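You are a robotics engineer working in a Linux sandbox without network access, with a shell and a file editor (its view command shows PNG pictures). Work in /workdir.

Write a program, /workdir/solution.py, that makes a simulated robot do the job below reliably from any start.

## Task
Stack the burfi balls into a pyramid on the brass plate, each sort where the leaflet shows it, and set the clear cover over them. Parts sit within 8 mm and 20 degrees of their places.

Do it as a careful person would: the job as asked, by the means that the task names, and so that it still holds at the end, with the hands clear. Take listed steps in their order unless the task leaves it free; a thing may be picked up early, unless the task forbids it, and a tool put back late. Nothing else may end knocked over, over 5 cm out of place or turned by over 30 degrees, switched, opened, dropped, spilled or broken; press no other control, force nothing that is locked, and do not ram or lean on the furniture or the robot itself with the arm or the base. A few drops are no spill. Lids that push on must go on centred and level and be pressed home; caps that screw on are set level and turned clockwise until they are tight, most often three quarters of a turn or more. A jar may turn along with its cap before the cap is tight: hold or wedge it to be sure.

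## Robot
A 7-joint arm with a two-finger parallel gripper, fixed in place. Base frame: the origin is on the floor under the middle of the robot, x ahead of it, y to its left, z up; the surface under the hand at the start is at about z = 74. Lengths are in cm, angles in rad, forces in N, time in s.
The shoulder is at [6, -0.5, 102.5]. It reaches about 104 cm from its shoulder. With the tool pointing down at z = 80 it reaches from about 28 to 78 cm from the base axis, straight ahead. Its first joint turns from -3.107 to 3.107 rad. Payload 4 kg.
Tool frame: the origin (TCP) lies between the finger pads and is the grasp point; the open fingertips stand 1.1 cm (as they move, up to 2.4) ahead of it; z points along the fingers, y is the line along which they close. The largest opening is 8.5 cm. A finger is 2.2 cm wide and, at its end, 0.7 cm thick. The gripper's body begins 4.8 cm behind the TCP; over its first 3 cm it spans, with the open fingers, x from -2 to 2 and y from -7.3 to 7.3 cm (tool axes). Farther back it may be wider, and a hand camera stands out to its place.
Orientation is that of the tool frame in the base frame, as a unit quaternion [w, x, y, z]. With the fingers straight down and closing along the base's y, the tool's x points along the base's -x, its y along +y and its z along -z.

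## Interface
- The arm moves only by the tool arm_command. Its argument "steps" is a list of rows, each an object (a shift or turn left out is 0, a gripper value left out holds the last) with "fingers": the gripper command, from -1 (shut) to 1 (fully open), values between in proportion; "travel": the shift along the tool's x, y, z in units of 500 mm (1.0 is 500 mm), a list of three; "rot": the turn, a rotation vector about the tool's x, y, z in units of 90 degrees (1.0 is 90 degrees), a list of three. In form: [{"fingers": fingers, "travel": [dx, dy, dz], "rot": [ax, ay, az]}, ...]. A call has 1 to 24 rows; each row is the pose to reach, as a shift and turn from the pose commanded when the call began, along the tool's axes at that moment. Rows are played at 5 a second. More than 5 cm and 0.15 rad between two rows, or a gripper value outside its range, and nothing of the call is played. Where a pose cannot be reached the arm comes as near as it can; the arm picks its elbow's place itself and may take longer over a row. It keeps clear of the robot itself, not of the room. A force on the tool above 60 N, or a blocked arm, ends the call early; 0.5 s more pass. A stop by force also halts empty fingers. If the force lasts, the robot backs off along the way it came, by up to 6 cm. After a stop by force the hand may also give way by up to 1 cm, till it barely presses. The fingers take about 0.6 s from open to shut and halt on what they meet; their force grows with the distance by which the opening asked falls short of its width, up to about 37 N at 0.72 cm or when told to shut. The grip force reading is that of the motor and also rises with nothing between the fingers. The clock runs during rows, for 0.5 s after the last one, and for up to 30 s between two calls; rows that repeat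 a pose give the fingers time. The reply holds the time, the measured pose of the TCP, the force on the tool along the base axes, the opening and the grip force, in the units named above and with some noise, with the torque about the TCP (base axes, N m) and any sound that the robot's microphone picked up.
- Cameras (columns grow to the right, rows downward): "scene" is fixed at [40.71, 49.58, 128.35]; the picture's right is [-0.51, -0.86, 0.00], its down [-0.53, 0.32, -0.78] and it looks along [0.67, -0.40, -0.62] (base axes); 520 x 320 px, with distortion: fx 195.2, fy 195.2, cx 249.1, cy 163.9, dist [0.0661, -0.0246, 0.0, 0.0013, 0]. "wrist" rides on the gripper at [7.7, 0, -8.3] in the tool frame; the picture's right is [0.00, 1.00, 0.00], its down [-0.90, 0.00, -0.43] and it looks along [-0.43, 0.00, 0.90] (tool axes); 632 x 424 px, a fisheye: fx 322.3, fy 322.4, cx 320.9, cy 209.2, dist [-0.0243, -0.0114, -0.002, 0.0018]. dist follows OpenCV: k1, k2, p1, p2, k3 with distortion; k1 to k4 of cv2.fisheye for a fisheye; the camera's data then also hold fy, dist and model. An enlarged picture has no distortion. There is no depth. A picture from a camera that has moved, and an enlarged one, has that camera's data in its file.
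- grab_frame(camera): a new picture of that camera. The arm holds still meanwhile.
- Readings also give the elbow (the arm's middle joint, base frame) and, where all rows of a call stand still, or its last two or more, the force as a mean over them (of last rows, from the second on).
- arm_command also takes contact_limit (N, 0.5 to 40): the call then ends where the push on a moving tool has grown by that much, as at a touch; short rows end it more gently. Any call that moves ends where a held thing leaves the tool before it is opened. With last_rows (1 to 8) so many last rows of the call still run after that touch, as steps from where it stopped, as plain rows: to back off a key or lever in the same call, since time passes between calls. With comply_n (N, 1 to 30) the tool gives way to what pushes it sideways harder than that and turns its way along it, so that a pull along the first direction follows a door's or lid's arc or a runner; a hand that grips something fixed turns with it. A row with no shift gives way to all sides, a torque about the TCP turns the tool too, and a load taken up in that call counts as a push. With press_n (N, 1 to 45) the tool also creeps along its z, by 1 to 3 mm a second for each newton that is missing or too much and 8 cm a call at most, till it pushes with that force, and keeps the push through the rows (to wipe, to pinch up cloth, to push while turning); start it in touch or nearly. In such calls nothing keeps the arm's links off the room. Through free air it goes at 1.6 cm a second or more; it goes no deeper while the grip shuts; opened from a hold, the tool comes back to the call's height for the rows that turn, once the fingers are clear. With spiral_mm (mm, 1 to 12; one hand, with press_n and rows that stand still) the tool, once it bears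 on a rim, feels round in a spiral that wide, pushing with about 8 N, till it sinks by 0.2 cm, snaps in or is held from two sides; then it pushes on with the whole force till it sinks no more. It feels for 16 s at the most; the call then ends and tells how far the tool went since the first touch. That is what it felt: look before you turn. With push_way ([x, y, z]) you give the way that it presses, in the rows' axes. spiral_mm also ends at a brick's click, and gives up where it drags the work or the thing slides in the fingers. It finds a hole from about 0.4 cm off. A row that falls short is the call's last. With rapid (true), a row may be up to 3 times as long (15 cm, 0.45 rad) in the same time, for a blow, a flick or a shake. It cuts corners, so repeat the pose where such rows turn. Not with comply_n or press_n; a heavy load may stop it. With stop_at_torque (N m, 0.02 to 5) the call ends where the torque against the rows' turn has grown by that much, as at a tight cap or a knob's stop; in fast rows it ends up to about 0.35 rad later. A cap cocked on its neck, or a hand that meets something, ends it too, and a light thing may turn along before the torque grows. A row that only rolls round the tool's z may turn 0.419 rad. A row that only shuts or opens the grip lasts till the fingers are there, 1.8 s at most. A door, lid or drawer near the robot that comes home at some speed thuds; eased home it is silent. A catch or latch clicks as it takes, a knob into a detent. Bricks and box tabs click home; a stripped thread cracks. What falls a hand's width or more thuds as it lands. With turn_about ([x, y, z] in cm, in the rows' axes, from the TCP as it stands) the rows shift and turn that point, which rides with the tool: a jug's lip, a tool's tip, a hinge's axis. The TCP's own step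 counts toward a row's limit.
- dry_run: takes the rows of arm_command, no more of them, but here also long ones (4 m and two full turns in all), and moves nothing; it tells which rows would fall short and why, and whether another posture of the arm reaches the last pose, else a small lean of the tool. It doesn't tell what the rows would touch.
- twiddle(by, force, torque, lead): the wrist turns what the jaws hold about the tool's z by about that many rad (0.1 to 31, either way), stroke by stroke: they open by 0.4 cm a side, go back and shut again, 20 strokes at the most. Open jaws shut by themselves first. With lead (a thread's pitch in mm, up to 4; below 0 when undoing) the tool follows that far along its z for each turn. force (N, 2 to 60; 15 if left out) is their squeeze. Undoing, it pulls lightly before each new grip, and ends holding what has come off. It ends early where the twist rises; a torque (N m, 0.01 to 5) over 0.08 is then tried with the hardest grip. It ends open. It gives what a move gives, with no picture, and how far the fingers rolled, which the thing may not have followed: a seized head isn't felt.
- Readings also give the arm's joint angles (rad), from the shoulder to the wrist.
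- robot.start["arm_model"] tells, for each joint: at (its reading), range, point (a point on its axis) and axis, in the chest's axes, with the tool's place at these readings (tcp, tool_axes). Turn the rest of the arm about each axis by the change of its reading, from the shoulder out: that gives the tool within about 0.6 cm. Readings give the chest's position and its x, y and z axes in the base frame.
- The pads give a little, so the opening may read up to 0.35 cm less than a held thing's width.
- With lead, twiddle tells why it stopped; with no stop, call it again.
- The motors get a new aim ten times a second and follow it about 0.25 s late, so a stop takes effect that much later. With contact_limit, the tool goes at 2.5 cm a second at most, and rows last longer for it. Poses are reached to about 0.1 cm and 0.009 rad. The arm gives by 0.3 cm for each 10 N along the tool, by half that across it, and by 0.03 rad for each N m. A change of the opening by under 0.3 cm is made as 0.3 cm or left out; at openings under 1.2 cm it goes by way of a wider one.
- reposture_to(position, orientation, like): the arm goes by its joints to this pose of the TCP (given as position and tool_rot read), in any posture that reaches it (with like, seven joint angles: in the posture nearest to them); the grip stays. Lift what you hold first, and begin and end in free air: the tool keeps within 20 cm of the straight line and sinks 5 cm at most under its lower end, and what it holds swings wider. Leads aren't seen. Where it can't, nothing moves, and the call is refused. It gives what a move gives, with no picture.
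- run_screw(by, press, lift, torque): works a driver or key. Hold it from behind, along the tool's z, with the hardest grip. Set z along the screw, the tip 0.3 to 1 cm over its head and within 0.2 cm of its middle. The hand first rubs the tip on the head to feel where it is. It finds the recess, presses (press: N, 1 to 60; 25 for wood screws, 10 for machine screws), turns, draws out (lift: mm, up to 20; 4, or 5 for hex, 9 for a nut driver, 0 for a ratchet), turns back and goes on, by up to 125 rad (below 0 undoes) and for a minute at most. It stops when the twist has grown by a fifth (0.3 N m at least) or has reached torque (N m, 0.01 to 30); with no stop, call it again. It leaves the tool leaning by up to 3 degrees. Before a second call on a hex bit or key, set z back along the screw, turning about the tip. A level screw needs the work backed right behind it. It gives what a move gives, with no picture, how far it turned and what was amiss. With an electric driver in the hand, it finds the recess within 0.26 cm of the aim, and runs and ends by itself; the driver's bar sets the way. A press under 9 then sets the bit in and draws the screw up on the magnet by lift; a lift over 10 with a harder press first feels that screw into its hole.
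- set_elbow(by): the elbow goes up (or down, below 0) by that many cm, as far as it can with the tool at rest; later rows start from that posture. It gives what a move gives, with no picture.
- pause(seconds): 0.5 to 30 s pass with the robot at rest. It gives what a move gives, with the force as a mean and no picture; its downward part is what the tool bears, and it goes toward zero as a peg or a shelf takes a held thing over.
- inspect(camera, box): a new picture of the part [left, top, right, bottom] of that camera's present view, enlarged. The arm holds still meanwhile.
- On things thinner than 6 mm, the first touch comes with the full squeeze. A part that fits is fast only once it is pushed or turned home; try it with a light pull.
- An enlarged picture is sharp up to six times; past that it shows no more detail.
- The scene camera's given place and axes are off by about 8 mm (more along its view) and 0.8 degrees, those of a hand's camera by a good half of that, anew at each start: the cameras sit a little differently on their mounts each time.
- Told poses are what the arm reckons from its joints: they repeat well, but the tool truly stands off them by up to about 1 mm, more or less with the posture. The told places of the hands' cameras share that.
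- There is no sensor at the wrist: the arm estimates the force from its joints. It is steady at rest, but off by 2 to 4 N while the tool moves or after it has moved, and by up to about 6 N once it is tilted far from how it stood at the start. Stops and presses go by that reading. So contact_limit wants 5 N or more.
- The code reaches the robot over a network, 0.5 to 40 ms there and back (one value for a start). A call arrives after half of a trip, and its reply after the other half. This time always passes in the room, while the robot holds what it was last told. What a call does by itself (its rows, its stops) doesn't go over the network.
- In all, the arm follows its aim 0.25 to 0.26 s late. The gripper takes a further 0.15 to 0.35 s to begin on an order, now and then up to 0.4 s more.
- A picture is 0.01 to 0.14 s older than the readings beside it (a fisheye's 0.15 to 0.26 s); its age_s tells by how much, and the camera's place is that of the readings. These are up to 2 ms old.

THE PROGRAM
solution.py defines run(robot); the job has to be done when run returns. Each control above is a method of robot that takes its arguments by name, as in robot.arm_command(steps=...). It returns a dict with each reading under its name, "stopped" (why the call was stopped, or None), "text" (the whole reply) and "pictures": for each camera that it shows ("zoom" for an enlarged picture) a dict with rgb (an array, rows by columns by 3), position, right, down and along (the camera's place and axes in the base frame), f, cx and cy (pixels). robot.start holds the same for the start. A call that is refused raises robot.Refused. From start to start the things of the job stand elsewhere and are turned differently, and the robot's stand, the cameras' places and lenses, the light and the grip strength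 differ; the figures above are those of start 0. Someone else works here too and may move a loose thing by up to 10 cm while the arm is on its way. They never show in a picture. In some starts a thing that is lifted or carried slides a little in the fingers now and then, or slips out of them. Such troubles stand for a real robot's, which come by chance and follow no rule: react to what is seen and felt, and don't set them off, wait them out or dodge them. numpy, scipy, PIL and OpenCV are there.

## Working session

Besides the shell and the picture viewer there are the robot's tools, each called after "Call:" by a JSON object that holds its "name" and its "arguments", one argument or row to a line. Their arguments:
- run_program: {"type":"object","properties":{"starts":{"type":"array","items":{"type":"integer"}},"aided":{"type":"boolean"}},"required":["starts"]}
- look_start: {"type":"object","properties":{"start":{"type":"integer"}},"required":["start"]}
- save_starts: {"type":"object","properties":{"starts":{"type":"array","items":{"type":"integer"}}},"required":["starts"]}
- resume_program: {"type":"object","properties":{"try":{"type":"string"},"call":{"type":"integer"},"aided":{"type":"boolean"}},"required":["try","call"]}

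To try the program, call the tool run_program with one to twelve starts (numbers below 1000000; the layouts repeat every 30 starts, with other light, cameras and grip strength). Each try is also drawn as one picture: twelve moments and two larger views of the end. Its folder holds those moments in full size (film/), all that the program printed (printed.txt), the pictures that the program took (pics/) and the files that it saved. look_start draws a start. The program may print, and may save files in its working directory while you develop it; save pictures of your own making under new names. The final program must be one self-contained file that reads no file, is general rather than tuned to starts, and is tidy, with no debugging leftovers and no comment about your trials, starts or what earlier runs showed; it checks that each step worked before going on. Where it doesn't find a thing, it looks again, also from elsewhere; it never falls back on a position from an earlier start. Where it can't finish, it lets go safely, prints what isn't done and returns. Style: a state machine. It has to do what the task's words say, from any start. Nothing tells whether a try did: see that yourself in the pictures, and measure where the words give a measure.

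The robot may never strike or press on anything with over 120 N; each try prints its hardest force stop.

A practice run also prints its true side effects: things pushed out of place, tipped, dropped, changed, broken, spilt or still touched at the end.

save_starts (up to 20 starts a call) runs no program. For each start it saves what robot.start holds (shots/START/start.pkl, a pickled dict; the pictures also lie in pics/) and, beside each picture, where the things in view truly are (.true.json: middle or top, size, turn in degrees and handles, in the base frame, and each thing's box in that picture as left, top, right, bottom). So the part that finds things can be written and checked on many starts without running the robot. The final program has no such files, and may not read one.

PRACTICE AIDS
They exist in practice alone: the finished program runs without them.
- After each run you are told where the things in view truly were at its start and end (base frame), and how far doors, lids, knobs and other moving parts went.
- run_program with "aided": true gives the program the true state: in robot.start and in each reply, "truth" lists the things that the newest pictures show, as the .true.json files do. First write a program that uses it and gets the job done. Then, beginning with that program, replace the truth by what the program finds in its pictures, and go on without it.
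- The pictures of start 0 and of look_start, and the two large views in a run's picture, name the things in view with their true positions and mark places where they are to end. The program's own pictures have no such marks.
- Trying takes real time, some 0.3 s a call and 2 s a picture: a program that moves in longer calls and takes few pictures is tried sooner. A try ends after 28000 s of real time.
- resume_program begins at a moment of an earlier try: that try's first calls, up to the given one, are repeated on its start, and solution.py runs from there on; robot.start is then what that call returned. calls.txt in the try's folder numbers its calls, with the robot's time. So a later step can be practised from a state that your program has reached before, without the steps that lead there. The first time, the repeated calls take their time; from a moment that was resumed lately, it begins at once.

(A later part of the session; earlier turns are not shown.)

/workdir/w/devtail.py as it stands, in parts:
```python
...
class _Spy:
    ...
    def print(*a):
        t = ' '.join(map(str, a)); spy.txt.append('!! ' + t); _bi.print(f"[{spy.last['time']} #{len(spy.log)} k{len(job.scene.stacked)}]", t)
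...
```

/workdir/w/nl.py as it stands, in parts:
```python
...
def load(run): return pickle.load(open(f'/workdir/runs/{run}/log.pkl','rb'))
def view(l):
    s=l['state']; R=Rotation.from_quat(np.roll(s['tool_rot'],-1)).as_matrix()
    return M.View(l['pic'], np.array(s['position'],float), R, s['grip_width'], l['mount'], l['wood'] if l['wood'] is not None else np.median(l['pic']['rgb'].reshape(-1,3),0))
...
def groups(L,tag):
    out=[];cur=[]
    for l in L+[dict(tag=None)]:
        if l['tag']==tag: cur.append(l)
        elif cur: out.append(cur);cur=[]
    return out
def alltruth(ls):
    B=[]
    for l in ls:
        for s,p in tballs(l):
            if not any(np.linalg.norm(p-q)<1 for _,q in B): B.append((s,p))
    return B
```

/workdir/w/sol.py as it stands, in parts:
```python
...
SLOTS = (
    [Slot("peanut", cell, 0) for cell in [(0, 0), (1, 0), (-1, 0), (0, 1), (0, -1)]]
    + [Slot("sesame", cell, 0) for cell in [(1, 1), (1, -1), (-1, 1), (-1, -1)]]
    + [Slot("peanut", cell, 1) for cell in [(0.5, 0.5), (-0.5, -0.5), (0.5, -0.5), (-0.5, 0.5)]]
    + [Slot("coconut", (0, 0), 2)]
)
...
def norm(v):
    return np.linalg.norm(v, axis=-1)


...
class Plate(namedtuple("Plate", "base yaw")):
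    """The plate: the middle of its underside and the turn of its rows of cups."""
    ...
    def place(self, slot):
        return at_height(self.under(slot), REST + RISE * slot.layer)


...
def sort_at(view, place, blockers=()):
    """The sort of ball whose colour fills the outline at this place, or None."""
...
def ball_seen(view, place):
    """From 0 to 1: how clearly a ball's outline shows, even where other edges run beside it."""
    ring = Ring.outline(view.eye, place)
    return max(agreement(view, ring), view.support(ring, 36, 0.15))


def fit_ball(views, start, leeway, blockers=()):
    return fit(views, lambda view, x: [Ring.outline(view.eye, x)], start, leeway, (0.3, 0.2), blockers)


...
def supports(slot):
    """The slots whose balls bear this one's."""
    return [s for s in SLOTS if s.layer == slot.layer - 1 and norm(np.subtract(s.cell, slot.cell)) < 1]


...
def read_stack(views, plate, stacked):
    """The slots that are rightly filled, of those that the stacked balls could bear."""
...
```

```bash
cd /workdir/runs; for r in 015_start92 015_start96 015_start66 015_start94; do echo == $r; grep -n -i -A30 'INJECT crown' $r/notes.txt | cut -c1-260 | head -24; done
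```

```text
== 015_start92
119:!! INJECT crown check_cover 1
120-742.1 #178 aim_cover k14 Cover(top=array([57.82, -7.51, 86.58]), tilt=array([-0.01, -0.01,  0.  ])) Plate(base=array([57.89, -7.52, 74.  ]), yaw=np.float64(0.039981013515659455))
121-751.6 #181 pick_cover k14 Cover(top=array([57.91, -7.5 , 86.4 ]), tilt=array([0., 0., 0.])) Plate(base=array([57.89, -7.52, 74.  ]), yaw=np.float64(0.039981013515659455))
122-757.5 #182 park_cover k14 Cover(top=array([57.91, -7.5 , 86.4 ]), tilt=array([0., 0., 0.])) Plate(base=array([57.89, -7.52, 74.  ]), yaw=np.float64(0.039981013515659455))
123-!! park_cover: a pose is out of reach
124-764.8 #182 recover k14 Cover(top=array([57.91, -7.5 , 86.4 ]), tilt=array([0., 0., 0.])) Plate(base=array([57.89, -7.52, 74.  ]), yaw=np.float64(0.039981013515659455))
125-764.8 #182 park_cover k14 Cover(top=array([57.91, -7.5 , 86.4 ]), tilt=array([0., 0., 0.])) Plate(base=array([57.89, -7.52, 74.  ]), yaw=np.float64(0.039981013515659455))
126-!! recover: a pose is out of reach
127-765.8 #182 recover k14 Cover(top=array([57.91, -7.5 , 86.4 ]), tilt=array([0., 0., 0.])) Plate(base=array([57.89, -7.52, 74.  ]), yaw=np.float64(0.039981013515659455))
128-765.8 #182 park_cover k14 Cover(top=array([57.91, -7.5 , 86.4 ]), tilt=array([0., 0., 0.])) Plate(base=array([57.89, -7.52, 74.  ]), yaw=np.float64(0.039981013515659455))
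129-!! recover: a pose is out of reach
130-767.0 #182 recover k14 Cover(top=array([57.91, -7.5 , 86.4 ]), tilt=array([0., 0., 0.])) Plate(base=array([57.89, -7.52, 74.  ]), yaw=np.float64(0.039981013515659455))
131-767.0 #182 park_cover k14 Cover(top=array([57.91, -7.5 , 86.4 ]), tilt=array([0., 0., 0.])) Plate(base=array([57.89, -7.52, 74.  ]), yaw=np.float64(0.039981013515659455))
132-!! recover: a pose is out of reach
133-768.1 #182 recover k14 Cover(top=array([57.91, -7.5 , 86.4 ]), tilt=array([0., 0., 0.])) Plate(base=array([57.89, -7.52, 74.  ]), yaw=np.float64(0.039981013515659455))
134-768.1 #182 park_cover k14 Cover(top=array([57.91, -7.5 , 86.4 ]), tilt=array([0., 0., 0.])) Plate(base=array([57.89, -7.52, 74.  ]), yaw=np.float64(0.039981013515659455))
135-!! recover: a pose is out of reach
136-769.2 #182 recover k14 Cover(top=array([57.91, -7.5 , 86.4 ]), tilt=array([0., 0., 0.])) Plate(base=array([57.89, -7.52, 74.  ]), yaw=np.float64(0.039981013515659455))
137-769.2 #182 park_cover k14 Cover(top=array([57.91, -7.5 , 86.4 ]), tilt=array([0., 0., 0.])) Plate(base=array([57.89, -7.52, 74.  ]), yaw=np.float64(0.039981013515659455))
138-!! recover: a pose is out of reach
139-770.3 #182 recover k14 Cover(top=array([57.91, -7.5 , 86.4 ]), tilt=array([0., 0., 0.])) Plate(base=array([57.89, -7.52, 74.  ]), yaw=np.float64(0.039981013515659455))
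140-770.3 #182 park_cover k14 Cover(top=array([57.91, -7.5 , 86.4 ]), tilt=array([0., 0., 0.])) Plate(base=array([57.89, -7.52, 74.  ]), yaw=np.float64(0.039981013515659455))
141-!! recover: a pose is out of reach
142-772.0 #182 give_up k14
== 015_start96
125:!! INJECT crown check_cover 1
126-763.3 #184 aim_cover k14 Cover(top=array([60.16, -2.02, 86.3 ]), tilt=array([-0.01,  0.02,  0.  ])) Plate(base=array([60.1 , -1.94, 74.  ]), yaw=np.float64(-0.16079400663883175))
127-772.7 #187 pick_cover k14 Cover(top=array([60.21, -2.04, 86.4 ]), tilt=array([0., 0., 0.])) Plate(base=array([60.1 , -1.94, 74.  ]), yaw=np.float64(-0.16079400663883175))
128-778.6 #188 park_cover k14 Cover(top=array([60.21, -2.04, 86.4 ]), tilt=array([0., 0., 0.])) Plate(base=array([60.1 , -1.94, 74.  ]), yaw=np.float64(-0.16079400663883175))
129-!! park_cover: a pose is out of reach
130-786.6 #188 recover k14 Cover(top=array([60.21, -2.04, 86.4 ]), tilt=array([0., 0., 0.])) Plate(base=array([60.1 , -1.94, 74.  ]), yaw=np.float64(-0.16079400663883175))
131-786.6 #188 park_cover k14 Cover(top=array([60.21, -2.04, 86.4 ]), tilt=array([0., 0., 0.])) Plate(base=array([60.1 , -1.94, 74.  ]), yaw=np.float64(-0.16079400663883175))
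132-!! recover: a pose is out of reach
133-787.6 #188 recover k14 Cover(top=array([60.21, -2.04, 86.4 ]), tilt=array([0., 0., 0.])) Plate(base=array([60.1 , -1.94, 74.  ]), yaw=np.float64(-0.16079400663883175))
134-787.6 #188 park_cover k14 Cover(top=array([60.21, -2.04, 86.4 ]), tilt=array([0., 0., 0.])) Plate(base=array([60.1 , -1.94, 74.  ]), yaw=np.float64(-0.16079400663883175))
135-!! recover: a pose is out of reach
136-788.8 #188 recover k14 Cover(top=array([60.21, -2.04, 86.4 ]), tilt=array([0., 0., 0.])) Plate(base=array([60.1 , -1.94, 74.  ]), yaw=np.float64(-0.16079400663883175))
137-788.8 #188 park_cover k14 Cover(top=array([60.21, -2.04, 86.4 ]), tilt=array([0., 0., 0.])) Plate(base=array([60.1 , -1.94, 74.  ]), yaw=np.float64(-0.16079400663883175))
138-!! recover: a pose is out of reach
139-789.8 #188 recover k14 Cover(top=array([60.21, -2.04, 86.4 ]), tilt=array([0., 0., 0.])) Plate(base=array([60.1 , -1.94, 74.  ]), yaw=np.float64(-0.16079400663883175))
140-789.8 #188 park_cover k14 Cover(top=array([60.21, -2.04, 86.4 ]), tilt=array([0., 0., 0.])) Plate(base=array([60.1 , -1.94, 74.  ]), yaw=np.float64(-0.16079400663883175))
141-!! recover: a pose is out of reach
142-790.8 #188 recover k14 Cover(top=array([60.21, -2.04, 86.4 ]), tilt=array([0., 0., 0.])) Plate(base=array([60.1 , -1.94, 74.  ]), yaw=np.float64(-0.16079400663883175))
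143-790.8 #188 park_cover k14 Cover(top=array([60.21, -2.04, 86.4 ]), tilt=array([0., 0., 0.])) Plate(base=array([60.1 , -1.94, 74.  ]), yaw=np.float64(-0.16079400663883175))
144-!! recover: a pose is out of reach
145-791.8 #188 recover k14 Cover(top=array([60.21, -2.04, 86.4 ]), tilt=array([0., 0., 0.])) Plate(base=array([60.1 , -1.94, 74.  ]), yaw=np.float64(-0.16079400663883175))
146-791.8 #188 park_cover k14 Cover(top=array([60.21, -2.04, 86.4 ]), tilt=array([0., 0., 0.])) Plate(base=array([60.1 , -1.94, 74.  ]), yaw=np.float64(-0.16079400663883175))
147-!! recover: a pose is out of reach
148-792.8 #188 give_up k14
== 015_start66
119:!! INJECT crown check_cover 1
120-744.7 #178 aim_cover k14 Cover(top=array([60.01, -1.97, 86.31]), tilt=array([ 0.02, -0.  ,  0.  ])) Plate(base=array([60.01, -1.92, 74.  ]), yaw=np.float64(-0.16122533380732235))
121-754.3 #181 pick_cover k14 Cover(top=array([60.01, -2.04, 86.4 ]), tilt=array([0., 0., 0.])) Plate(base=array([60.01, -1.92, 74.  ]), yaw=np.float64(-0.16122533380732235))
122-760.6 #182 park_cover k14 Cover(top=array([60.01, -2.04, 86.4 ]), tilt=array([0., 0., 0.])) Plate(base=array([60.01, -1.92, 74.  ]), yaw=np.float64(-0.16122533380732235))
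123-!! park_cover: a pose is out of reach
124-769.0 #182 recover k14 Cover(top=array([60.01, -2.04, 86.4 ]), tilt=array([0., 0., 0.])) Plate(base=array([60.01, -1.92, 74.  ]), yaw=np.float64(-0.16122533380732235))
125-769.0 #182 park_cover k14 Cover(top=array([60.01, -2.04, 86.4 ]), tilt=array([0., 0., 0.])) Plate(base=array([60.01, -1.92, 74.  ]), yaw=np.float64(-0.16122533380732235))
126-!! recover: a pose is out of reach
127-770.0 #182 recover k14 Cover(top=array([60.01, -2.04, 86.4 ]), tilt=array([0., 0., 0.])) Plate(base=array([60.01, -1.92, 74.  ]), yaw=np.float64(-0.16122533380732235))
128-770.0 #182 park_cover k14 Cover(top=array([60.01, -2.04, 86.4 ]), tilt=array([0., 0., 0.])) Plate(base=array([60.01, -1.92, 74.  ]), yaw=np.float64(-0.16122533380732235))
129-!! recover: a pose is out of reach
130-771.0 #182 recover k14 Cover(top=array([60.01, -2.04, 86.4 ]), tilt=array([0., 0., 0.])) Plate(base=array([60.01, -1.92, 74.  ]), yaw=np.float64(-0.16122533380732235))
131-771.0 #182 park_cover k14 Cover(top=array([60.01, -2.04, 86.4 ]), tilt=array([0., 0., 0.])) Plate(base=array([60.01, -1.92, 74.  ]), yaw=np.float64(-0.16122533380732235))
132-!! recover: a pose is out of reach
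133-772.2 #182 recover k14 Cover(top=array([60.01, -2.04, 86.4 ]), tilt=array([0., 0., 0.])) Plate(base=array([60.01, -1.92, 74.  ]), yaw=np.float64(-0.16122533380732235))
134-772.2 #182 park_cover k14 Cover(top=array([60.01, -2.04, 86.4 ]), tilt=array([0., 0., 0.])) Plate(base=array([60.01, -1.92, 74.  ]), yaw=np.float64(-0.16122533380732235))
135-!! recover: a pose is out of reach
136-773.3 #182 recover k14 Cover(top=array([60.01, -2.04, 86.4 ]), tilt=array([0., 0., 0.])) Plate(base=array([60.01, -1.92, 74.  ]), yaw=np.float64(-0.16122533380732235))
137-773.3 #182 park_cover k14 Cover(top=array([60.01, -2.04, 86.4 ]), tilt=array([0., 0., 0.])) Plate(base=array([60.01, -1.92, 74.  ]), yaw=np.float64(-0.16122533380732235))
138-!! recover: a pose is out of reach
139-774.3 #182 recover k14 Cover(top=array([60.01, -2.04, 86.4 ]), tilt=array([0., 0., 0.])) Plate(base=array([60.01, -1.92, 74.  ]), yaw=np.float64(-0.16122533380732235))
140-774.3 #182 park_cover k14 Cover(top=array([60.01, -2.04, 86.4 ]), tilt=array([0., 0., 0.])) Plate(base=array([60.01, -1.92, 74.  ]), yaw=np.float64(-0.16122533380732235))
141-!! recover: a pose is out of reach
142-775.5 #182 give_up k14
== 015_start94
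126:!! INJECT crown check_cover 1
127-775.9 #184 aim_cover k14 Cover(top=array([59.11, -1.6 , 86.34]), tilt=array([ 0.01, -0.  ,  0.  ])) Plate(base=array([59.01, -1.46, 74.  ]), yaw=np.float64(-0.1611013694133783))
128-785.5 #187 pick_cover k14 Cover(top=array([59.07, -1.65, 86.4 ]), tilt=array([0., 0., 0.])) Plate(base=array([59.01, -1.46, 74.  ]), yaw=np.float64(-0.1611013694133783))
129-791.6 #188 park_cover k14 Cover(top=array([59.07, -1.65, 86.4 ]), tilt=array([0., 0., 0.])) Plate(base=array([59.01, -1.46, 74.  ]), yaw=np.float64(-0.1611013694133783))
130-!! park_cover: a pose is out of reach
131-801.5 #188 recover k14 Cover(top=array([59.07, -1.65, 86.4 ]), tilt=array([0., 0., 0.])) Plate(base=array([59.01, -1.46, 74.  ]), yaw=np.float64(-0.1611013694133783))
132-801.5 #188 park_cover k14 Cover(top=array([59.07, -1.65, 86.4 ]), tilt=array([0., 0., 0.])) Plate(base=array([59.01, -1.46, 74.  ]), yaw=np.float64(-0.1611013694133783))
133-!! recover: a pose is out of reach
134-802.4 #188 recover k14 Cover(top=array([59.07, -1.65, 86.4 ]), tilt=array([0., 0., 0.])) Plate(base=array([59.01, -1.46, 74.  ]), yaw=np.float64(-0.1611013694133783))
135-802.4 #188 park_cover k14 Cover(top=array([59.07, -1.65, 86.4 ]), tilt=array([0., 0., 0.])) Plate(base=array([59.01, -1.46, 74.  ]), yaw=np.float64(-0.1611013694133783))
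136-!! recover: a pose is out of reach
137-803.4 #188 recover k14 Cover(top=array([59.07, -1.65, 86.4 ]), tilt=array([0., 0., 0.])) Plate(base=array([59.01, -1.46, 74.  ]), yaw=np.float64(-0.1611013694133783))
138-803.4 #188 park_cover k14 Cover(top=array([59.07, -1.65, 86.4 ]), tilt=array([0., 0., 0.])) Plate(base=array([59.01, -1.46, 74.  ]), yaw=np.float64(-0.1611013694133783))
139-!! recover: a pose is out of reach
140-804.6 #188 recover k14 Cover(top=array([59.07, -1.65, 86.4 ]), tilt=array([0., 0., 0.])) Plate(base=array([59.01, -1.46, 74.  ]), yaw=np.float64(-0.1611013694133783))
141-804.6 #188 park_cover k14 Cover(top=array([59.07, -1.65, 86.4 ]), tilt=array([0., 0., 0.])) Plate(base=array([59.01, -1.46, 74.  ]), yaw=np.float64(-0.1611013694133783))
142-!! recover: a pose is out of reach
143-805.9 #188 recover k14 Cover(top=array([59.07, -1.65, 86.4 ]), tilt=array([0., 0., 0.])) Plate(base=array([59.01, -1.46, 74.  ]), yaw=np.float64(-0.1611013694133783))
144-805.9 #188 park_cover k14 Cover(top=array([59.07, -1.65, 86.4 ]), tilt=array([0., 0., 0.])) Plate(base=array([59.01, -1.46, 74.  ]), yaw=np.float64(-0.1611013694133783))
145-!! recover: a pose is out of reach
146-807.8 #188 recover k14 Cover(top=array([59.07, -1.65, 86.4 ]), tilt=array([0., 0., 0.])) Plate(base=array([59.01, -1.46, 74.  ]), yaw=np.float64(-0.1611013694133783))
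147-807.8 #188 park_cover k14 Cover(top=array([59.07, -1.65, 86.4 ]), tilt=array([0., 0., 0.])) Plate(base=array([59.01, -1.46, 74.  ]), yaw=np.float64(-0.1611013694133783))
148-!! recover: a pose is out of reach
149-809.0 #188 give_up k14
```

```bash
cd /workdir/runs; for r in 015_start90 015_start91; do echo == $r; grep -n -B4 -A2 'blocked' $r/notes.txt | cut -c1-300; done; echo; grep -h STOP 01[0-5]*/notes.txt | grep -v FAULT | cut -c1-200 | awk '{$1=""; print}' | head -60
```

```text
== 015_start90
63-405.0 #103 pick k6 sesame [63.93 24.57 76.  ] hold [0.45 0.   1.7 ] turn 156 w 4.29 plate [57.17  5.44] -0.1
64-410.9 #104 carry k6 sesame [63.93 24.57 76.  ] hold [ 0.41 -0.    1.68] turn 157 w 3.15 plate [57.17  5.44] -0.1
65-415.2 #105 set_down k6 sesame [63.93 24.57 76.  ] hold [ 0.41 -0.    1.68] turn 132 w 3.11 plate [57.19  5.45] -0.1
66-   STOP stopped in row 6: the force on the tool changed by as much as was asked; the commanded pose now lies on the row's line, as far along as the tool got [61.01, 1.54, 80.9] [-2.4, -1.9, 0.5] 3.11
67:!! set_down: the ball's seat is blocked
68-417.1 #105 recover k6 Cover(top=array([ 52.3 , -41.91,  86.02]), tilt=array([-0.01, -0.01,  0.  ])) Plate(base=array([57.19,  5.45, 74.  ]), yaw=np.float64(-0.0014701484284349777))
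69-433.9 #105 find_plate k6
--
92-602.1 #149 pick k9 peanut [69.02 30.97 76.  ] hold [0.  0.  1.7] turn 153 w 4.37 plate [57.14  5.41] -0.5
93-608.1 #150 carry k9 peanut [69.02 30.97 76.  ] hold [0.1  0.   1.68] turn 153 w 3.18 plate [57.14  5.41] -0.5
94-613.0 #151 set_down k9 peanut [69.02 30.97 76.  ] hold [0.1  0.   1.68] turn 81 w 3.15 plate [57.15  5.47] -0.5
95-   STOP stopped in row 4: the force on the tool changed by as much as was asked; the commanded pose now lies on the row's line, as far along as the tool got [58.85, 7.13, 82.35] [-1.7, -2.4, 0.3] 3.15
96:!! set_down: the ball's seat is blocked
97-614.4 #151 recover k9 Cover(top=array([ 52.34, -41.85,  85.98]), tilt=array([0.  , 0.01, 0.  ])) Plate(base=array([57.15,  5.47, 74.  ]), yaw=np.float64(-0.008984739083978524))
98-631.6 #151 find_plate k9
== 015_start91
24-241.5 #64 pick k2 peanut [61.88 21.32 76.  ] hold [0.  0.  1.7] turn 159 w 4.32 plate [59.67 -1.58] -4.4
25-247.3 #65 carry k2 peanut [61.88 21.32 76.  ] hold [-0.01 -0.    1.76] turn 159 w 3.2 plate [59.67 -1.58] -4.4
26-251.7 #66 set_down k2 peanut [61.88 21.32 76.  ] hold [-0.01 -0.    1.76] turn 150 w 3.2 plate [59.72 -1.55] -4.4
27-   STOP stopped in row 8: the force on the tool changed by as much as was asked; the commanded pose now lies on the row's line, as far along as the tool got [56.04, -1.33, 80.09] [0.6, 1.4, -0.4] 3.2
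28:!! set_down: the ball's seat is blocked
29-254.0 #66 recover k2 Cover(top=array([ 54.65, -49.65,  85.93]), tilt=array([-0.  , -0.01,  0.  ])) Plate(base=array([59.72, -1.55, 74.  ]), yaw=np.float64(-0.0775608434174648))
30-271.3 #66 find_plate k2
--
97-694.3 #171 carry k7 peanut [64.93 26.85 76.01] hold [ 0.04 -0.    1.73] turn 156 w 3.12 plate [59.68 -1.61] -4.5
98-699.2 #172 set_down k7 peanut [64.93 26.85 76.01] hold [ 0.04 -0.    1.73] turn 132 w 3.12 plate [59.74 -1.54] -4.5
99-   STOP stopped in row 8: the force on the tool changed by as much as was asked; the commanded pose now lies on the row's line, as far along as the tool got [59.81, -1.46, 80.92] [0.8, -0.9, 0.7] 3.12
100-   STOP stopped in row 3: the force on the tool changed by as much as was asked; the commanded pose now lies on the row's line, as far along as the tool got [59.82, -1.45, 80.92] [0.4, -1.3, 0.2] 3.12
101:!! set_down: the ball's seat is blocked
102-702.9 #173 recover k7 Cover(top=array([ 54.61, -49.67,  85.92]), tilt=array([0.01, 0.01, 0.  ])) Plate(base=array([59.74, -1.54, 74.  ]), yaw=np.float64(-0.07940017924558761))
103-720.9 #173 find_plate k7

 stopped in row 23: the force on the tool changed by as much as was asked; the commanded pose now lies on the row's line, as far along as the tool got [59.06, -1.71, 86.94] [-2.0, 1.8, 0.6] 2.3
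 stopped in row 23: the force on the tool changed by as much as was asked; the commanded pose now lies on the row's line, as far along as the tool got [48.36, 4.08, 87.01] [-0.5, 1.3, 1.7] 2.36
 stopped in row 8: the held thing left the tool; the commanded pose is now the measured one [72.81, -43.82, 96.11] [1.5, -0.4, -0.3] 0.0
 stopped in row 23: the force on the tool changed by as much as was asked; the commanded pose now lies on the row's line, as far along as the tool got [59.45, -1.85, 87.09] [0.2, -1.2, 2.5] 2.3
 stopped in row 23: the force on the tool changed by as much as was asked; the commanded pose now lies on the row's line, as far along as the tool got [56.36, 7.87, 86.9] [-0.5, 1.6, 0.8] 2.36
 stopped in row 23: the force on the tool changed by as much as was asked; the commanded pose now lies on the row's line, as far along as the tool got [67.55, 6.84, 87.09] [0.2, -0.2, 1.7] 2.36
 stopped in row 23: the force on the tool changed by as much as was asked; the commanded pose now lies on the row's line, as far along as the tool got [58.92, -1.54, 86.99] [-0.2, 0.2, 1.8] 2.3
 stopped in row 22: the force on the tool changed by as much as was asked; the commanded pose now lies on the row's line, as far along as the tool got [60.01, 14.29, 87.27] [1.5, -0.5, -2.6] 2.
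 stopped in row 5: the held thing left the tool; the commanded pose is now the measured one [77.34, -28.01, 93.49] [0.4, 1.6, -1.3] 0.0
 stopped in row 19: the force on the tool changed by as much as was asked; the commanded pose now lies on the row's line, as far along as the tool got [56.39, 7.79, 87.81] [-1.2, 0.5, -0.8] 2.3
 stopped in row 24: the force on the tool changed by as much as was asked; the commanded pose now lies on the row's line, as far along as the tool got [60.72, 3.64, 87.26] [0.5, -1.8, 0.9] 2.36
 stopped in row 6: the force on the tool changed by as much as was asked; the commanded pose now lies on the row's line, as far along as the tool got [61.01, 1.54, 80.9] [-2.4, -1.9, 0.5] 3.11
 stopped in row 4: the force on the tool changed by as much as was asked; the commanded pose now lies on the row's line, as far along as the tool got [58.85, 7.13, 82.35] [-1.7, -2.4, 0.3] 3.15
 stopped in row 23: the force on the tool changed by as much as was asked; the commanded pose now lies on the row's line, as far along as the tool got [57.24, 5.49, 86.93] [-0.9, -1.5, 1.6] 2.3
 stopped in row 8: the force on the tool changed by as much as was asked; the commanded pose now lies on the row's line, as far along as the tool got [56.04, -1.33, 80.09] [0.6, 1.4, -0.4] 3.2
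 stopped in row 8: the force on the tool changed by as much as was asked; the commanded pose now lies on the row's line, as far along as the tool got [59.81, -1.46, 80.92] [0.8, -0.9, 0.7] 3.12
 stopped in row 3: the force on the tool changed by as much as was asked; the commanded pose now lies on the row's line, as far along as the tool got [59.82, -1.45, 80.92] [0.4, -1.3, 0.2] 3.12
 stopped in row 24: the force on the tool changed by as much as was asked; the commanded pose now lies on the row's line, as far along as the tool got [54.56, -49.73, 86.5] [0.4, 1.6, 1.1] 2.36
 stopped in row 23: the force on the tool changed by as much as was asked; the commanded pose now lies on the row's line, as far along as the tool got [71.34, 13.41, 86.91] [1.2, -0.1, 1.0] 2.3
 stopped in row 10: the force on the tool changed by as much as was asked; the commanded pose now lies on the row's line, as far along as the tool got [60.74, -3.9, 81.59] [0.5, -2.4, -2.3] 3.1
 stopped in row 22: the force on the tool changed by as much as was asked; the commanded pose now lies on the row's line, as far along as the tool got [48.65, 3.91, 87.21] [0.4, 0.4, 2.4] 2.35
 stopped in row 23: the force on the tool changed by as much as was asked; the commanded pose now lies on the row's line, as far along as the tool got [56.57, -42.56, 86.59] [-0.8, -0.5, 0.0] 2
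 stopped in row 7: the force on the tool changed by as much as was asked; the commanded pose now lies on the row's line, as far along as the tool got [61.53, 16.67, 80.91] [0.6, 0.6, 0.7] 3.17
 stopped in row 7: the force on the tool changed by as much as was asked; the commanded pose now lies on the row's line, as far along as the tool got [61.62, 16.61, 80.89] [-1.0, 1.0, 1.8] 3.17
 stopped in row 6: the force on the tool changed by as much as was asked; the commanded pose now lies on the row's line, as far along as the tool got [61.66, 16.59, 80.96] [0.6, -0.2, 2.3] 3.12
```

```bash
cd /workdir/runs; sed -n 45,105p 015_start90/notes.txt | cut -c1-330; echo; sed -n 1,35p 015_start91/notes.txt | cut -c1-330
```

```text
324.0 #85 pick k3 peanut [69.88 25.13 76.  ] hold [0.  0.  1.7] turn 159 w 4.29 plate [57.17  5.43] -0.1
329.7 #86 carry k3 peanut [69.88 25.13 76.  ] hold [ 0.05 -0.    1.8 ] turn 159 w 3.18 plate [57.17  5.43] -0.1
333.8 #87 set_down k3 peanut [69.88 25.13 76.  ] hold [ 0.05 -0.    1.8 ] turn 106 w 3.18 plate [57.03  5.44] -0.1
341.6 #88 check_stack k4 peanut [69.88 25.13 76.  ] hold [ 0.05 -0.    1.8 ] turn 105 w 3.89 plate [57.12  5.44] -0.1
344.3 #89 choose k4 loose 10 cover Cover(top=array([ 52.3 , -41.91,  86.02]), tilt=array([-0.01, -0.01,  0.  ]))
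344.3 #89 aim k4
350.6 #91 pick k4 peanut [63.32 30.65 76.  ] hold [0.  0.  1.7] turn 153 w 4.29 plate [57.11  5.46] -0.1
356.3 #92 carry k4 peanut [63.32 30.65 76.  ] hold [-0.03  0.    1.79] turn 153 w 3.18 plate [57.11  5.46] -0.1
361.0 #93 set_down k4 peanut [63.32 30.65 76.  ] hold [-0.03  0.    1.79] turn 114 w 3.18 plate [57.13  5.46] -0.1
368.8 #94 check_stack k5 peanut [63.32 30.65 76.  ] hold [-0.03  0.    1.79] turn 114 w 3.89 plate [57.15  5.44] -0.1
370.9 #95 choose k5 loose 9 cover Cover(top=array([ 52.3 , -41.91,  86.02]), tilt=array([-0.01, -0.01,  0.  ]))
370.9 #95 aim k5
376.4 #97 pick k5 sesame [ 53.8  -12.14  76.  ] hold [-0.45  0.    1.7 ] turn 164 w 4.37 plate [57.14  5.44] -0.1
382.1 #98 carry k5 sesame [ 53.8  -12.14  76.  ] hold [-0.45 -0.    1.71] turn 165 w 3.18 plate [57.14  5.44] -0.1
387.5 #99 set_down k5 sesame [ 53.8  -12.14  76.  ] hold [-0.44 -0.    1.88] turn 36 w 3.18 plate [57.08  5.46] -0.1
395.1 #100 check_stack k6 sesame [ 53.8  -12.14  76.  ] hold [-0.44 -0.    1.88] turn 36 w 3.92 plate [57.16  5.44] -0.1
398.0 #101 choose k6 loose 8 cover Cover(top=array([ 52.3 , -41.91,  86.02]), tilt=array([-0.01, -0.01,  0.  ]))
398.0 #101 aim k6
405.0 #103 pick k6 sesame [63.93 24.57 76.  ] hold [0.45 0.   1.7 ] turn 156 w 4.29 plate [57.17  5.44] -0.1
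410.9 #104 carry k6 sesame [63.93 24.57 76.  ] hold [ 0.41 -0.    1.68] turn 157 w 3.15 plate [57.17  5.44] -0.1
415.2 #105 set_down k6 sesame [63.93 24.57 76.  ] hold [ 0.41 -0.    1.68] turn 132 w 3.11 plate [57.19  5.45] -0.1
   STOP stopped in row 6: the force on the tool changed by as much as was asked; the commanded pose now lies on the row's line, as far along as the tool got [61.01, 1.54, 80.9] [-2.4, -1.9, 0.5] 3.11
!! set_down: the ball's seat is blocked
417.1 #105 recover k6 Cover(top=array([ 52.3 , -41.91,  86.02]), tilt=array([-0.01, -0.01,  0.  ])) Plate(base=array([57.19,  5.45, 74.  ]), yaw=np.float64(-0.0014701484284349777))
433.9 #105 find_plate k6
438.6 #106 survey k6 mount [-0.07  0.07  0.03  0.   -0.   -0.  ] wood [130. 113.  73.]
482.6 #126 review k6
510.8 #129 choose k6 loose 8 cover Cover(top=array([ 52.34, -41.85,  85.98]), tilt=array([0.  , 0.01, 0.  ]))[('s', [62.1, -18.4, 76.0]), ('s', [65.5, -13.8, 76.0]), ('c', [59.7, -12.9, 76.0]), ('s', [63.8, 24.5, 76.1]), ('p', [69.0, 30.9, 76.0]), ('p', [56.7, 35.7, 76.0]), ('p', [62.1, 36.6, 76.0]), ('p', [68.0, 37.2, 76.1])]
510.8 #129 aim k6
520.8 #131 pick k6 sesame [63.89 24.53 76.  ] hold [0.45 0.   1.7 ] turn 156 w 4.33 plate [57.13  5.42] -0.5
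526.5 #132 carry k6 sesame [63.89 24.53 76.  ] hold [0.38 0.   1.78] turn 156 w 3.07 plate [57.13  5.42] -0.5
530.8 #133 set_down k6 sesame [63.89 24.53 76.  ] hold [0.38 0.   1.78] turn 132 w 3.07 plate [57.16  5.42] -0.5
538.7 #134 check_stack k7 sesame [63.89 24.53 76.  ] hold [0.38 0.   1.78] turn 132 w 3.92 plate [57.17  5.45] -0.5
540.8 #135 choose k7 loose 7 cover Cover(top=array([ 52.34, -41.85,  85.98]), tilt=array([0.  , 0.01, 0.  ]))
540.8 #135 aim k7
546.8 #137 pick k7 sesame [ 65.56 -13.82  76.  ] hold [-0.45  0.    1.7 ] turn 165 w 4.29 plate [57.12  5.41] -0.5
552.6 #138 carry k7 sesame [ 65.56 -13.82  76.  ] hold [-0.54 -0.    1.67] turn 165 w 3.11 plate [57.12  5.41] -0.5
557.2 #139 set_down k7 sesame [ 65.56 -13.82  76.  ] hold [-0.54 -0.    1.67] turn 123 w 3.11 plate [57.1   5.41] -0.5
564.9 #140 check_stack k8 sesame [ 65.56 -13.82  76.  ] hold [-0.54 -0.    1.67] turn 122 w 3.92 plate [57.1   5.43] -0.5
567.8 #141 choose k8 loose 6 cover Cover(top=array([ 52.34, -41.85,  85.98]), tilt=array([0.  , 0.01, 0.  ]))
567.8 #141 aim k8
574.0 #143 pick k8 sesame [ 62.12 -18.35  76.  ] hold [0.45 0.   1.7 ] turn 165 w 4.29 plate [57.16  5.46] -0.5
579.6 #144 carry k8 sesame [ 62.12 -18.35  76.  ] hold [ 0.36 -0.    1.7 ] turn 165 w 3.15 plate [57.16  5.46] -0.5
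585.0 #145 set_down k8 sesame [ 62.12 -18.35  76.  ] hold [ 0.36 -0.    1.7 ] turn 42 w 3.15 plate [57.17  5.36] -0.5
592.9 #146 check_stack k9 sesame [ 62.12 -18.35  76.  ] hold [ 0.36 -0.    1.7 ] turn 42 w 3.89 plate [57.16  5.39] -0.5
595.0 #147 choose k9 loose 5 cover Cover(top=array([ 52.34, -41.85,  85.98]), tilt=array([0.  , 0.01, 0.  ]))
595.0 #147 aim k9
602.1 #149 pick k9 peanut [69.02 30.97 76.  ] hold [0.  0.  1.7] turn 153 w 4.37 plate [57.14  5.41] -0.5
608.1 #150 carry k9 peanut [69.02 30.97 76.  ] hold [0.1  0.   1.68] turn 153 w 3.18 plate [57.14  5.41] -0.5
613.0 #151 set_down k9 peanut [69.02 30.97 76.  ] hold [0.1  0.   1.68] turn 81 w 3.15 plate [57.15  5.47] -0.5
   STOP stopped in row 4: the force on the tool changed by as much as was asked; the commanded pose now lies on the row's line, as far along as the tool got [58.85, 7.13, 82.35] [-1.7, -2.4, 0.3] 3.15
!! set_down: the ball's seat is blocked
614.4 #151 recover k9 Cover(top=array([ 52.34, -41.85,  85.98]), tilt=array([0.  , 0.01, 0.  ])) Plate(base=array([57.15,  5.47, 74.  ]), yaw=np.float64(-0.008984739083978524))
631.6 #151 find_plate k9
635.6 #152 survey k9 mount [-0.07  0.07  0.03  0.   -0.   -0.  ] wood [130. 113.  73.]
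679.4 #172 review k9
704.3 #175 choose k9 loose 5 cover Cover(top=array([ 52.33, -41.88,  86.1 ]), tilt=array([-0.01,  0.  ,  0.  ]))[('c', [59.7, -12.9, 75.9]), ('p', [69.1, 30.9, 75.9]), ('p', [68.1, 37.2, 75.9]), ('p', [62.2, 36.6, 75.9]), ('p', [56.7, 35.7, 75.9])]
704.3 #175 aim k9
714.9 #177 pick k9 peanut [68.99 30.91 76.  ] hold [0.  0.  1.7] turn 153 w 4.37 plate [57.14  5.42] -0.6
720.6 #178 carry k9 peanut [68.99 30.91 76.  ] hold [-0.02 -0.    1.75] turn 153 w 3.15 plate [57.14  5.42] -0.6
   STOP FAULT at [61.41, 12.93, 82.84] [61.41, 12.93, 82.84] [-1.5, -0.2, 0.3] 4.44

0.0 #0 unfold k0
11.3 #0 find_plate k0
13.1 #1 calibrate k0
29.0 #6 survey k0 mount [ 0.75 -0.25 -0.63 -0.    0.01  0.  ] wood [162. 148. 100.]
76.1 #26 review k0
103.2 #29 choose k0 loose 14 cover Cover(top=array([ 54.62, -49.68,  85.94]), tilt=array([-0.  ,  0.01,  0.  ]))[('s', [63.3, -26.8, 76.1]), ('s', [56.8, -25.5, 76.0]), ('s', [67.0, -22.5, 76.0]), ('s', [55.4, -20.0, 76.0]), ('c', [61.3, -21.1, 76.1]), ('p', [59.0, 16.2, 76.0]), ('p', [61.9, 21.3, 75.9]), ('p', [64.9, 26.9, 76.1
103.2 #29 aim k0
113.3 #31 pick k0 peanut [59.   16.19 76.  ] hold [0.  0.  1.7] turn 162 w 4.28 plate [59.66 -1.57] -4.6
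119.1 #32 carry k0 peanut [59.   16.19 76.  ] hold [-0.03 -0.    1.75] turn 162 w 3.16 plate [59.66 -1.57] -4.6
123.3 #33 set_down k0 peanut [59.   16.19 76.  ] hold [-0.03 -0.    1.75] turn 120 w 3.16 plate [59.74 -1.48] -4.6
131.3 #34 check_stack k1 peanut [59.   16.19 76.  ] hold [-0.03 -0.    1.75] turn 120 w 3.96 plate [59.71 -1.54] -4.6
133.4 #35 choose k1 loose 13 cover Cover(top=array([ 54.62, -49.68,  85.94]), tilt=array([-0.  ,  0.01,  0.  ]))
133.4 #35 aim k1
139.7 #37 pick k1 peanut [54.02 19.52 76.  ] hold [0.  0.  1.7] turn 159 w 4.28 plate [59.74 -1.55] -4.6
145.5 #38 carry k1 peanut [54.02 19.52 76.  ] hold [0.05 0.   1.73] turn 159 w 3.16 plate [59.74 -1.55] -4.6
   STOP FAULT at [63.38, -1.84, 82.69] [63.38, -1.84, 82.69] [1.0, -1.5, 0.0] 4.44
!! carry: FAULT at [63.38, -1.84, 82.69]
150.6 #38 recover k1 Cover(top=array([ 54.62, -49.68,  85.94]), tilt=array([-0.  ,  0.01,  0.  ])) Plate(base=array([59.74, -1.55, 74.  ]), yaw=np.float64(-0.07952575983128804))
157.3 #38 find_plate k1
159.8 #39 survey k1 mount [ 0.75 -0.25 -0.63 -0.    0.01  0.  ] wood [162. 148. 100.]
204.4 #59 review k1
231.4 #62 choose k2 loose 12 cover Cover(top=array([ 54.65, -49.65,  85.93]), tilt=array([-0.  , -0.01,  0.  ]))[('s', [56.8, -25.5, 76.0]), ('s', [63.2, -26.8, 76.0]), ('s', [55.5, -19.9, 76.0]), ('s', [67.0, -22.4, 76.1]), ('p', [64.9, 26.9, 76.0]), ('p', [61.9, 21.3, 75.9]), ('p', [57.2, 24.5, 75.9]), ('p', [59.8, 30.0, 76.0]
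231.4 #62 aim k2
241.5 #64 pick k2 peanut [61.88 21.32 76.  ] hold [0.  0.  1.7] turn 159 w 4.32 plate [59.67 -1.58] -4.4
247.3 #65 carry k2 peanut [61.88 21.32 76.  ] hold [-0.01 -0.    1.76] turn 159 w 3.2 plate [59.67 -1.58] -4.4
251.7 #66 set_down k2 peanut [61.88 21.32 76.  ] hold [-0.01 -0.    1.76] turn 150 w 3.2 plate [59.72 -1.55] -4.4
   STOP stopped in row 8: the force on the tool changed by as much as was asked; the commanded pose now lies on the row's line, as far along as the tool got [56.04, -1.33, 80.09] [0.6, 1.4, -0.4] 3.2
!! set_down: the ball's seat is blocked
254.0 #66 recover k2 Cover(top=array([ 54.65, -49.65,  85.93]), tilt=array([-0.  , -0.01,  0.  ])) Plate(base=array([59.72, -1.55, 74.  ]), yaw=np.float64(-0.0775608434174648))
271.3 #66 find_plate k2
276.0 #67 survey k2 mount [ 0.75 -0.25 -0.63 -0.    0.01  0.  ] wood [162. 148. 100.]
321.3 #87 review k2
348.8 #90 choose k2 loose 12 cover Cover(top=array([ 54.62, -49.68,  86.05]), tilt=array([ 0.01, -0.  ,  0.  ]))[('s', [63.2, -26.8, 76.0]), ('s', [56.7, -25.5, 75.9]), ('s', [55.4, -20.0, 75.9]), ('s', [67.0, -22.5, 76.0]), ('c', [61.3, -21.1, 76.1]), ('p', [61.9, 21.3, 76.0]), ('p', [48.4, 22.6, 76.0]), ('p', [51.6, 27.3, 75.9
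348.8 #90 aim k2
358.9 #92 pick k2 peanut [61.92 21.33 76.  ] hold [0.  0.  1.7] turn 159 w 4.28 plate [59.68 -1.59] -4.5
```

```bash
cd /workdir/runs; grep -n -E '!!|choose k.* cover .*\[\(|review' 015_start97/notes.txt | sed -E 's/Cover\(top=array\([^)]*\), tilt=array\([^)]*\)\)//' | cut -c1-420; echo; grep -n -E '!!|choose k.* cover .*\[\(|review' 015_start91/notes.txt | sed -E 's/Cover\(top=array\([^)]*\), tilt=array\([^)]*\)\)//' | cut -c1-420; cat /workdir/w/d16.py
```

```text
5:70.1 #26 review k0
6:98.6 #29 choose k0 loose 14 cover [('s', [61.6, -9.5, 76.1]), ('s', [59.0, -4.4, 76.0]), ('s', [68.2, -9.2, 76.1]), ('s', [70.9, -4.1, 76.1]), ('p', [63.7, 33.1, 76.0]), ('p', [51.3, 34.2, 75.9]), ('p', [57.7, 33.9, 76.1]), ('p', [64.0, 39.0, 76.0]), ('p', [52.1, 39.9, 76.0]), ('p', [58.3, 39.7, 76.1]), ('p', [58.3, 45.8, 76.1]), ('p', [64.2, 45.2, 76.1]), ('p', [52.8, 46.0, 76.0]), ('c', [65.0, -4.1, 76.2])]
49:!! INJECT wrong choose 8
55:!! check_stack: the stack doesn't look as it should
59:373.5 #98 review k8
60:399.1 #101 choose k7 loose 6 cover [('s', [68.3, -9.2, 76.0]), ('s', [61.6, -9.5, 76.0]), ('p', [58.3, 45.8, 76.1]), ('p', [64.3, 45.3, 76.0]), ('p', [52.9, 46.0, 75.9]), ('c', [65.1, -4.1, 76.1])]
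66:!! set_down: the ball's seat is blocked
70:489.0 #126 review k7
71:516.5 #129 choose k7 loose 7 cover [('s', [61.6, -9.5, 75.9]), ('s', [68.2, -9.2, 75.9]), ('c', [65.0, -4.1, 76.0]), ('p', [58.4, 45.8, 76.0]), ('p', [64.3, 45.2, 76.1]), ('p', [52.9, 46.0, 75.9]), ('p', [62.2, 16.4, 75.6])]
74:!! pick: the ball isn't between the fingers
78:586.4 #153 review k7
79:611.7 #156 choose k7 loose 6 cover [('s', [61.7, -9.5, 76.0]), ('s', [68.2, -9.2, 75.9]), ('p', [58.3, 45.8, 76.1]), ('p', [64.3, 45.3, 76.0]), ('p', [52.8, 46.0, 76.1]), ('c', [65.1, -4.1, 76.0])]
83:!! INJECT plate carry 10
84:!! carry: the plate isn't where it was
88:700.2 #181 review k7
89:725.6 #184 choose k7 loose 6 cover [('s', [68.2, -9.3, 75.9]), ('s', [61.6, -9.5, 76.0]), ('p', [58.3, 45.8, 76.0]), ('p', [52.8, 46.0, 75.9]), ('p', [64.3, 45.3, 76.0]), ('c', [65.1, -4.2, 76.1])]
95:!! set_down: the ball's seat is blocked
99:815.8 #209 review k7
100:841.8 #212 choose k7 loose 6 cover [('s', [61.6, -9.5, 75.9]), ('s', [68.1, -9.2, 76.0]), ('c', [65.0, -4.1, 76.0]), ('p', [58.4, 45.8, 76.0]), ('p', [64.3, 45.3, 76.0]), ('p', [52.8, 46.0, 75.9])]
106:!! set_down: the ball's seat is blocked
110:930.1 #237 review k7
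111:953.0 #240 choose k7 loose 7 cover [('s', [68.1, -9.4, 76.0]), ('s', [61.6, -9.5, 76.0]), ('c', [65.0, -4.2, 76.1]), ('p', [58.3, 45.8, 76.0]), ('p', [64.3, 45.3, 76.0]), ('p', [52.8, 46.0, 75.9]), ('p', [62.0, 16.5, 75.5])]
121:!! carry: FAULT at [61.67, 16.6, 82.65]
125:1051.1 #269 review k7
126:1074.2 #272 choose k8 loose 6 cover [('s', [61.6, -9.5, 76.0]), ('p', [52.9, 46.0, 75.8]), ('p', [58.4, 45.8, 76.0]), ('p', [63.6, 33.0, 76.0]), ('p', [64.3, 45.3, 76.0]), ('c', [65.1, -4.2, 76.1])]
168:!! INJECT crown check_cover 1
173:1364.2 #340 review k14
181:!! Done: the pyramid is covered.

5:76.1 #26 review k0
6:103.2 #29 choose k0 loose 14 cover [('s', [63.3, -26.8, 76.1]), ('s', [56.8, -25.5, 76.0]), ('s', [67.0, -22.5, 76.0]), ('s', [55.4, -20.0, 76.0]), ('c', [61.3, -21.1, 76.1]), ('p', [59.0, 16.2, 76.0]), ('p', [61.9, 21.3, 75.9]), ('p', [64.9, 26.9, 76.1]), ('p', [54.1, 19.5, 76.0]), ('p', [57.2, 24.5, 76.0]), ('p', [59.9, 30.0, 75.9]), ('p', [51.7, 27.4, 75.9]), ('p', [48.4, 22.6, 75.9]), ('p', [55.0, 32.6, 75.8])]
17:!! carry: FAULT at [63.38, -1.84, 82.69]
21:204.4 #59 review k1
22:231.4 #62 choose k2 loose 12 cover [('s', [56.8, -25.5, 76.0]), ('s', [63.2, -26.8, 76.0]), ('s', [55.5, -19.9, 76.0]), ('s', [67.0, -22.4, 76.1]), ('p', [64.9, 26.9, 76.0]), ('p', [61.9, 21.3, 75.9]), ('p', [57.2, 24.5, 75.9]), ('p', [59.8, 30.0, 76.0]), ('p', [48.4, 22.6, 75.9]), ('p', [51.7, 27.4, 75.9]), ('p', [55.0, 32.6, 75.9]), ('c', [61.3, -21.1, 76.1])]
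28:!! set_down: the ball's seat is blocked
32:321.3 #87 review k2
33:348.8 #90 choose k2 loose 12 cover [('s', [63.2, -26.8, 76.0]), ('s', [56.7, -25.5, 75.9]), ('s', [55.4, -20.0, 75.9]), ('s', [67.0, -22.5, 76.0]), ('c', [61.3, -21.1, 76.1]), ('p', [61.9, 21.3, 76.0]), ('p', [48.4, 22.6, 76.0]), ('p', [51.6, 27.3, 75.9]), ('p', [64.9, 26.8, 76.0]), ('p', [57.2, 24.5, 76.0]), ('p', [59.8, 30.0, 76.0]), ('p', [55.0, 32.5, 76.0])]
43:!! INJECT plate carry 5
78:!! INJECT wrong choose 11
84:!! check_stack: the stack doesn't look as it should
88:626.7 #160 review k10
89:651.4 #163 choose k7 loose 5 cover [('p', [59.8, 30.0, 76.0]), ('p', [51.7, 27.4, 75.9]), ('p', [64.9, 26.9, 76.0]), ('p', [54.9, 32.6, 76.0]), ('c', [61.6, 0.1, 78.1])]
101:!! set_down: the ball's seat is blocked
105:769.1 #194 review k7
106:793.7 #197 choose k9 loose 5 cover [('p', [64.9, 26.9, 76.0]), ('p', [59.8, 30.0, 76.0]), ('p', [51.7, 27.4, 75.9]), ('p', [55.0, 32.6, 75.9]), ('c', [63.3, -26.9, 76.1])]
142:!! INJECT crown check_cover 1
148:1059.4 #259 review k14
156:!! Done: the pyramid is covered.
from nl import *
import glob, sys
src=open('sol.py').read().replace("if share < 0.5 or known","if share < 0.35 or known").replace("""            clear = np.median([ball_seen(v, place) for v in witnesses]) > 0.55
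            if clear and REST - 0.8 < place[2] < heights[-1] + 0.7:
                found.append(Ball(sort, place))""","""            cl = np.median([ball_seen(v, place) for v in witnesses])
            if cl>0.25 and REST - 0.8 < place[2] < heights[-1] + 0.7:
                found.append(Ball(sort, place)); INFO.append((sort,place,share,cl,len(agreeing),len(witnesses),np.median([v.support(Ring.outline(v.eye,place),36,.15) for v in witnesses])))""")
G={'INFO':[], '__name__':'x'}; exec(src,G)
for run in sorted(glob.glob('../runs/01[12]_*/log.pkl'))[int(sys.argv[1])::2]:
    L=load(run.split('/')[-2])
    for gi,g in enumerate(groups(L,'review')[:4]):
        g=g[-3:]
        plate=M.Plate(*g[-1]['plate']); T=alltruth(g); vs=[view(l) for l in g]
        G['INFO'].clear(); G['find_balls'](vs,[M.REST,M.REST+M.RISE])
        seats=[plate.place(M.SLOTS[i]) for i in g[-1]['stacked']]
        for s,p,sh,cl,na,nw,sup in G['INFO']:
            if M.norm((p-plate.base)[:2])<9.8:
                true=[q for t,q in T if t==s and M.norm(q-p)<1]
                seated=any(M.norm(p-plate.place(x))<.8 for x in M.SLOTS)
                near=min([M.norm(p-x) for x in seats],default=9)
                if not true or not seated: print(run.split('/')[-2],gi,'k',len(seats),'TRUE' if true else 'FALSE',s,p-M.at_height(plate.base,0),'share %.2f cl %.2f %d/%d sup %.2f near %.1f'%(sh,cl,na,nw,sup,near),flush=True)
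```

```bash
cd /workdir/w; cat > d20.py <<'E'
from nl import *
import sys
for run in sys.argv[1:]:
    L=load(run)
    for gi,g in enumerate(groups(L,'review')):
        g=g[-3:]
        plate=M.Plate(*g[-1]['plate']); T=alltruth(g); vs=[view(l) for l in g]
        st={M.SLOTS[i] for i in g[-1]['stacked']}
        print(run,gi,'k',len(st), 'read',sorted(M.SLOTS.index(s) for s in M.read_stack(vs,plate,st)))
        for i,s in enumerate(M.SLOTS):
            p=plate.place(s); t=[n for n,q in T if M.norm(q-p)<.8]
            if not st.issuperset(M.supports(s)): continue
            out=[]
            for v in vs:
                f=M.fit_ball([v],p,M.LEVEL); out.append('%s/%.2f/%.2f'%(str(M.sort_at(v,p))[:2],M.norm(f-p),M.ball_seen(v,f)))
            bad = (t and any(not o.startswith(t[0][:2]) or float(o.split('/')[1])>.5 for o in out)) or (not t and any(not o.startswith('No') for o in out)) or (t and t[0]!=s.sort)
            if bad: print('    ',i,s.sort,t,out)
E
python d20.py 015_start97 015_start91
```

```text
015_start97 0 k 0 read []
015_start97 1 k 8 read [0, 1, 2, 3, 4, 5, 6]
     7 sesame ['peanut'] ['pe/0.14/0.67', 'pe/0.21/0.53', 'pe/0.16/0.49']
     9 peanut [] ['No/0.28/0.40', 'pe/0.15/0.38', 'No/0.41/0.51']
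     12 peanut [] ['pe/0.26/0.38', 'No/0.11/0.36', 'No/0.17/0.48']
015_start97 2 k 7 read [0, 1, 2, 3, 4, 5, 6]
     7 sesame ['peanut'] ['pe/0.08/0.75', 'pe/0.21/0.51', 'pe/0.13/0.48']
015_start97 3 k 7 read [0, 1, 2, 3, 4, 5, 6]
     7 sesame ['peanut'] ['pe/0.10/0.70', 'pe/0.20/0.51', 'pe/0.09/0.49']
     9 peanut [] ['No/0.06/0.41', 'No/0.14/0.35', 'pe/0.31/0.36']
015_start97 4 k 7 read [0, 1, 2, 3, 4, 5, 6]
     7 sesame ['peanut'] ['pe/0.08/0.76', 'pe/0.21/0.52', 'pe/0.24/0.47']
     9 peanut [] ['No/0.06/0.42', 'No/0.25/0.35', 'pe/0.39/0.37']
015_start97 5 k 7 read [0, 1, 2, 3, 4, 5, 6]
     7 sesame ['peanut'] ['pe/0.07/0.76', 'pe/0.23/0.54', 'pe/0.19/0.49']
015_start97 6 k 7 read [0, 1, 2, 3, 4, 5, 6]
     7 sesame ['peanut'] ['pe/0.08/0.73', 'pe/0.21/0.54', 'pe/0.22/0.60']
     9 peanut [] ['No/0.23/0.40', 'No/0.12/0.35', 'pe/0.21/0.31']
015_start97 7 k 7 read [0, 1, 2, 3, 4, 5, 6, 8]
015_start97 8 k 14 read [0, 1, 2, 3, 4, 5, 6, 7, 8, 9, 10, 11, 12, 13]
     0 peanut ['peanut'] ['No/0.08/0.39', 'No/0.37/0.42', 'No/0.12/0.37']
     1 peanut ['peanut'] ['No/0.13/0.75', 'pe/0.19/0.53', 'pe/0.28/0.60']
     2 peanut ['peanut'] ['No/0.05/0.57', 'pe/0.22/0.49', 'No/0.09/0.51']
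     4 peanut ['peanut'] ['pe/0.14/0.60', 'No/0.09/0.39', 'pe/0.22/0.43']
     9 peanut ['peanut'] ['No/0.14/0.51', 'pe/0.07/0.60', 'pe/0.13/0.81']
     10 peanut ['peanut'] ['pe/0.04/0.57', 'No/0.06/0.48', 'No/0.08/0.49']
     11 peanut ['peanut'] ['No/0.11/0.57', 'No/0.11/0.70', 'pe/0.13/0.72']
     12 peanut ['peanut'] ['pe/0.11/0.69', 'pe/0.15/0.63', 'No/0.06/0.48']
015_start91 0 k 0 read []
015_start91 1 k 1 read [0, 1]
015_start91 2 k 2 read [0, 1]
015_start91 3 k 10 read [2, 3, 4, 5, 6, 7, 8]
     0 peanut ['peanut'] ['pe/0.28/0.69', 'No/0.10/0.54', 'No/0.25/0.43']
     1 peanut ['peanut'] ['No/0.11/0.66', 'No/0.11/0.43', 'pe/0.19/0.56']
     3 peanut ['peanut'] ['pe/0.20/0.65', 'pe/0.24/0.60', 'No/0.18/0.52']
     9 peanut ['coconut'] ['co/0.12/0.88', 'co/0.07/0.91', 'co/0.06/0.91']
015_start91 4 k 7 read [0, 1, 2, 3, 4, 5, 6, 7, 8]
015_start91 5 k 14 read [0, 1, 2, 3, 4, 5, 6, 7, 8, 9, 10, 11, 12, 13]
     0 peanut ['peanut'] ['No/0.21/0.34', 'No/0.22/0.36', 'No/0.08/0.31']
     1 peanut ['peanut'] ['No/0.15/0.66', 'pe/0.21/0.50', 'pe/0.21/0.60']
     2 peanut ['peanut'] ['No/0.04/0.49', 'pe/0.21/0.41', 'No/0.31/0.51']
     4 peanut ['peanut'] ['pe/0.13/0.67', 'No/0.14/0.31', 'pe/0.25/0.52']
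     6 sesame ['sesame'] ['No/0.02/0.59', 'se/0.03/0.57', 'se/0.05/0.59']
     9 peanut ['peanut'] ['No/0.21/0.48', 'pe/0.10/0.59', 'pe/0.05/0.70']
     10 peanut ['peanut'] ['pe/0.06/0.48', 'No/0.10/0.40', 'No/0.08/0.60']
     11 peanut ['peanut'] ['No/0.04/0.60', 'No/0.04/0.57', 'pe/0.02/0.63']
     12 peanut ['peanut'] ['pe/0.05/0.73', 'pe/0.10/0.59', 'No/0.14/0.57']
```

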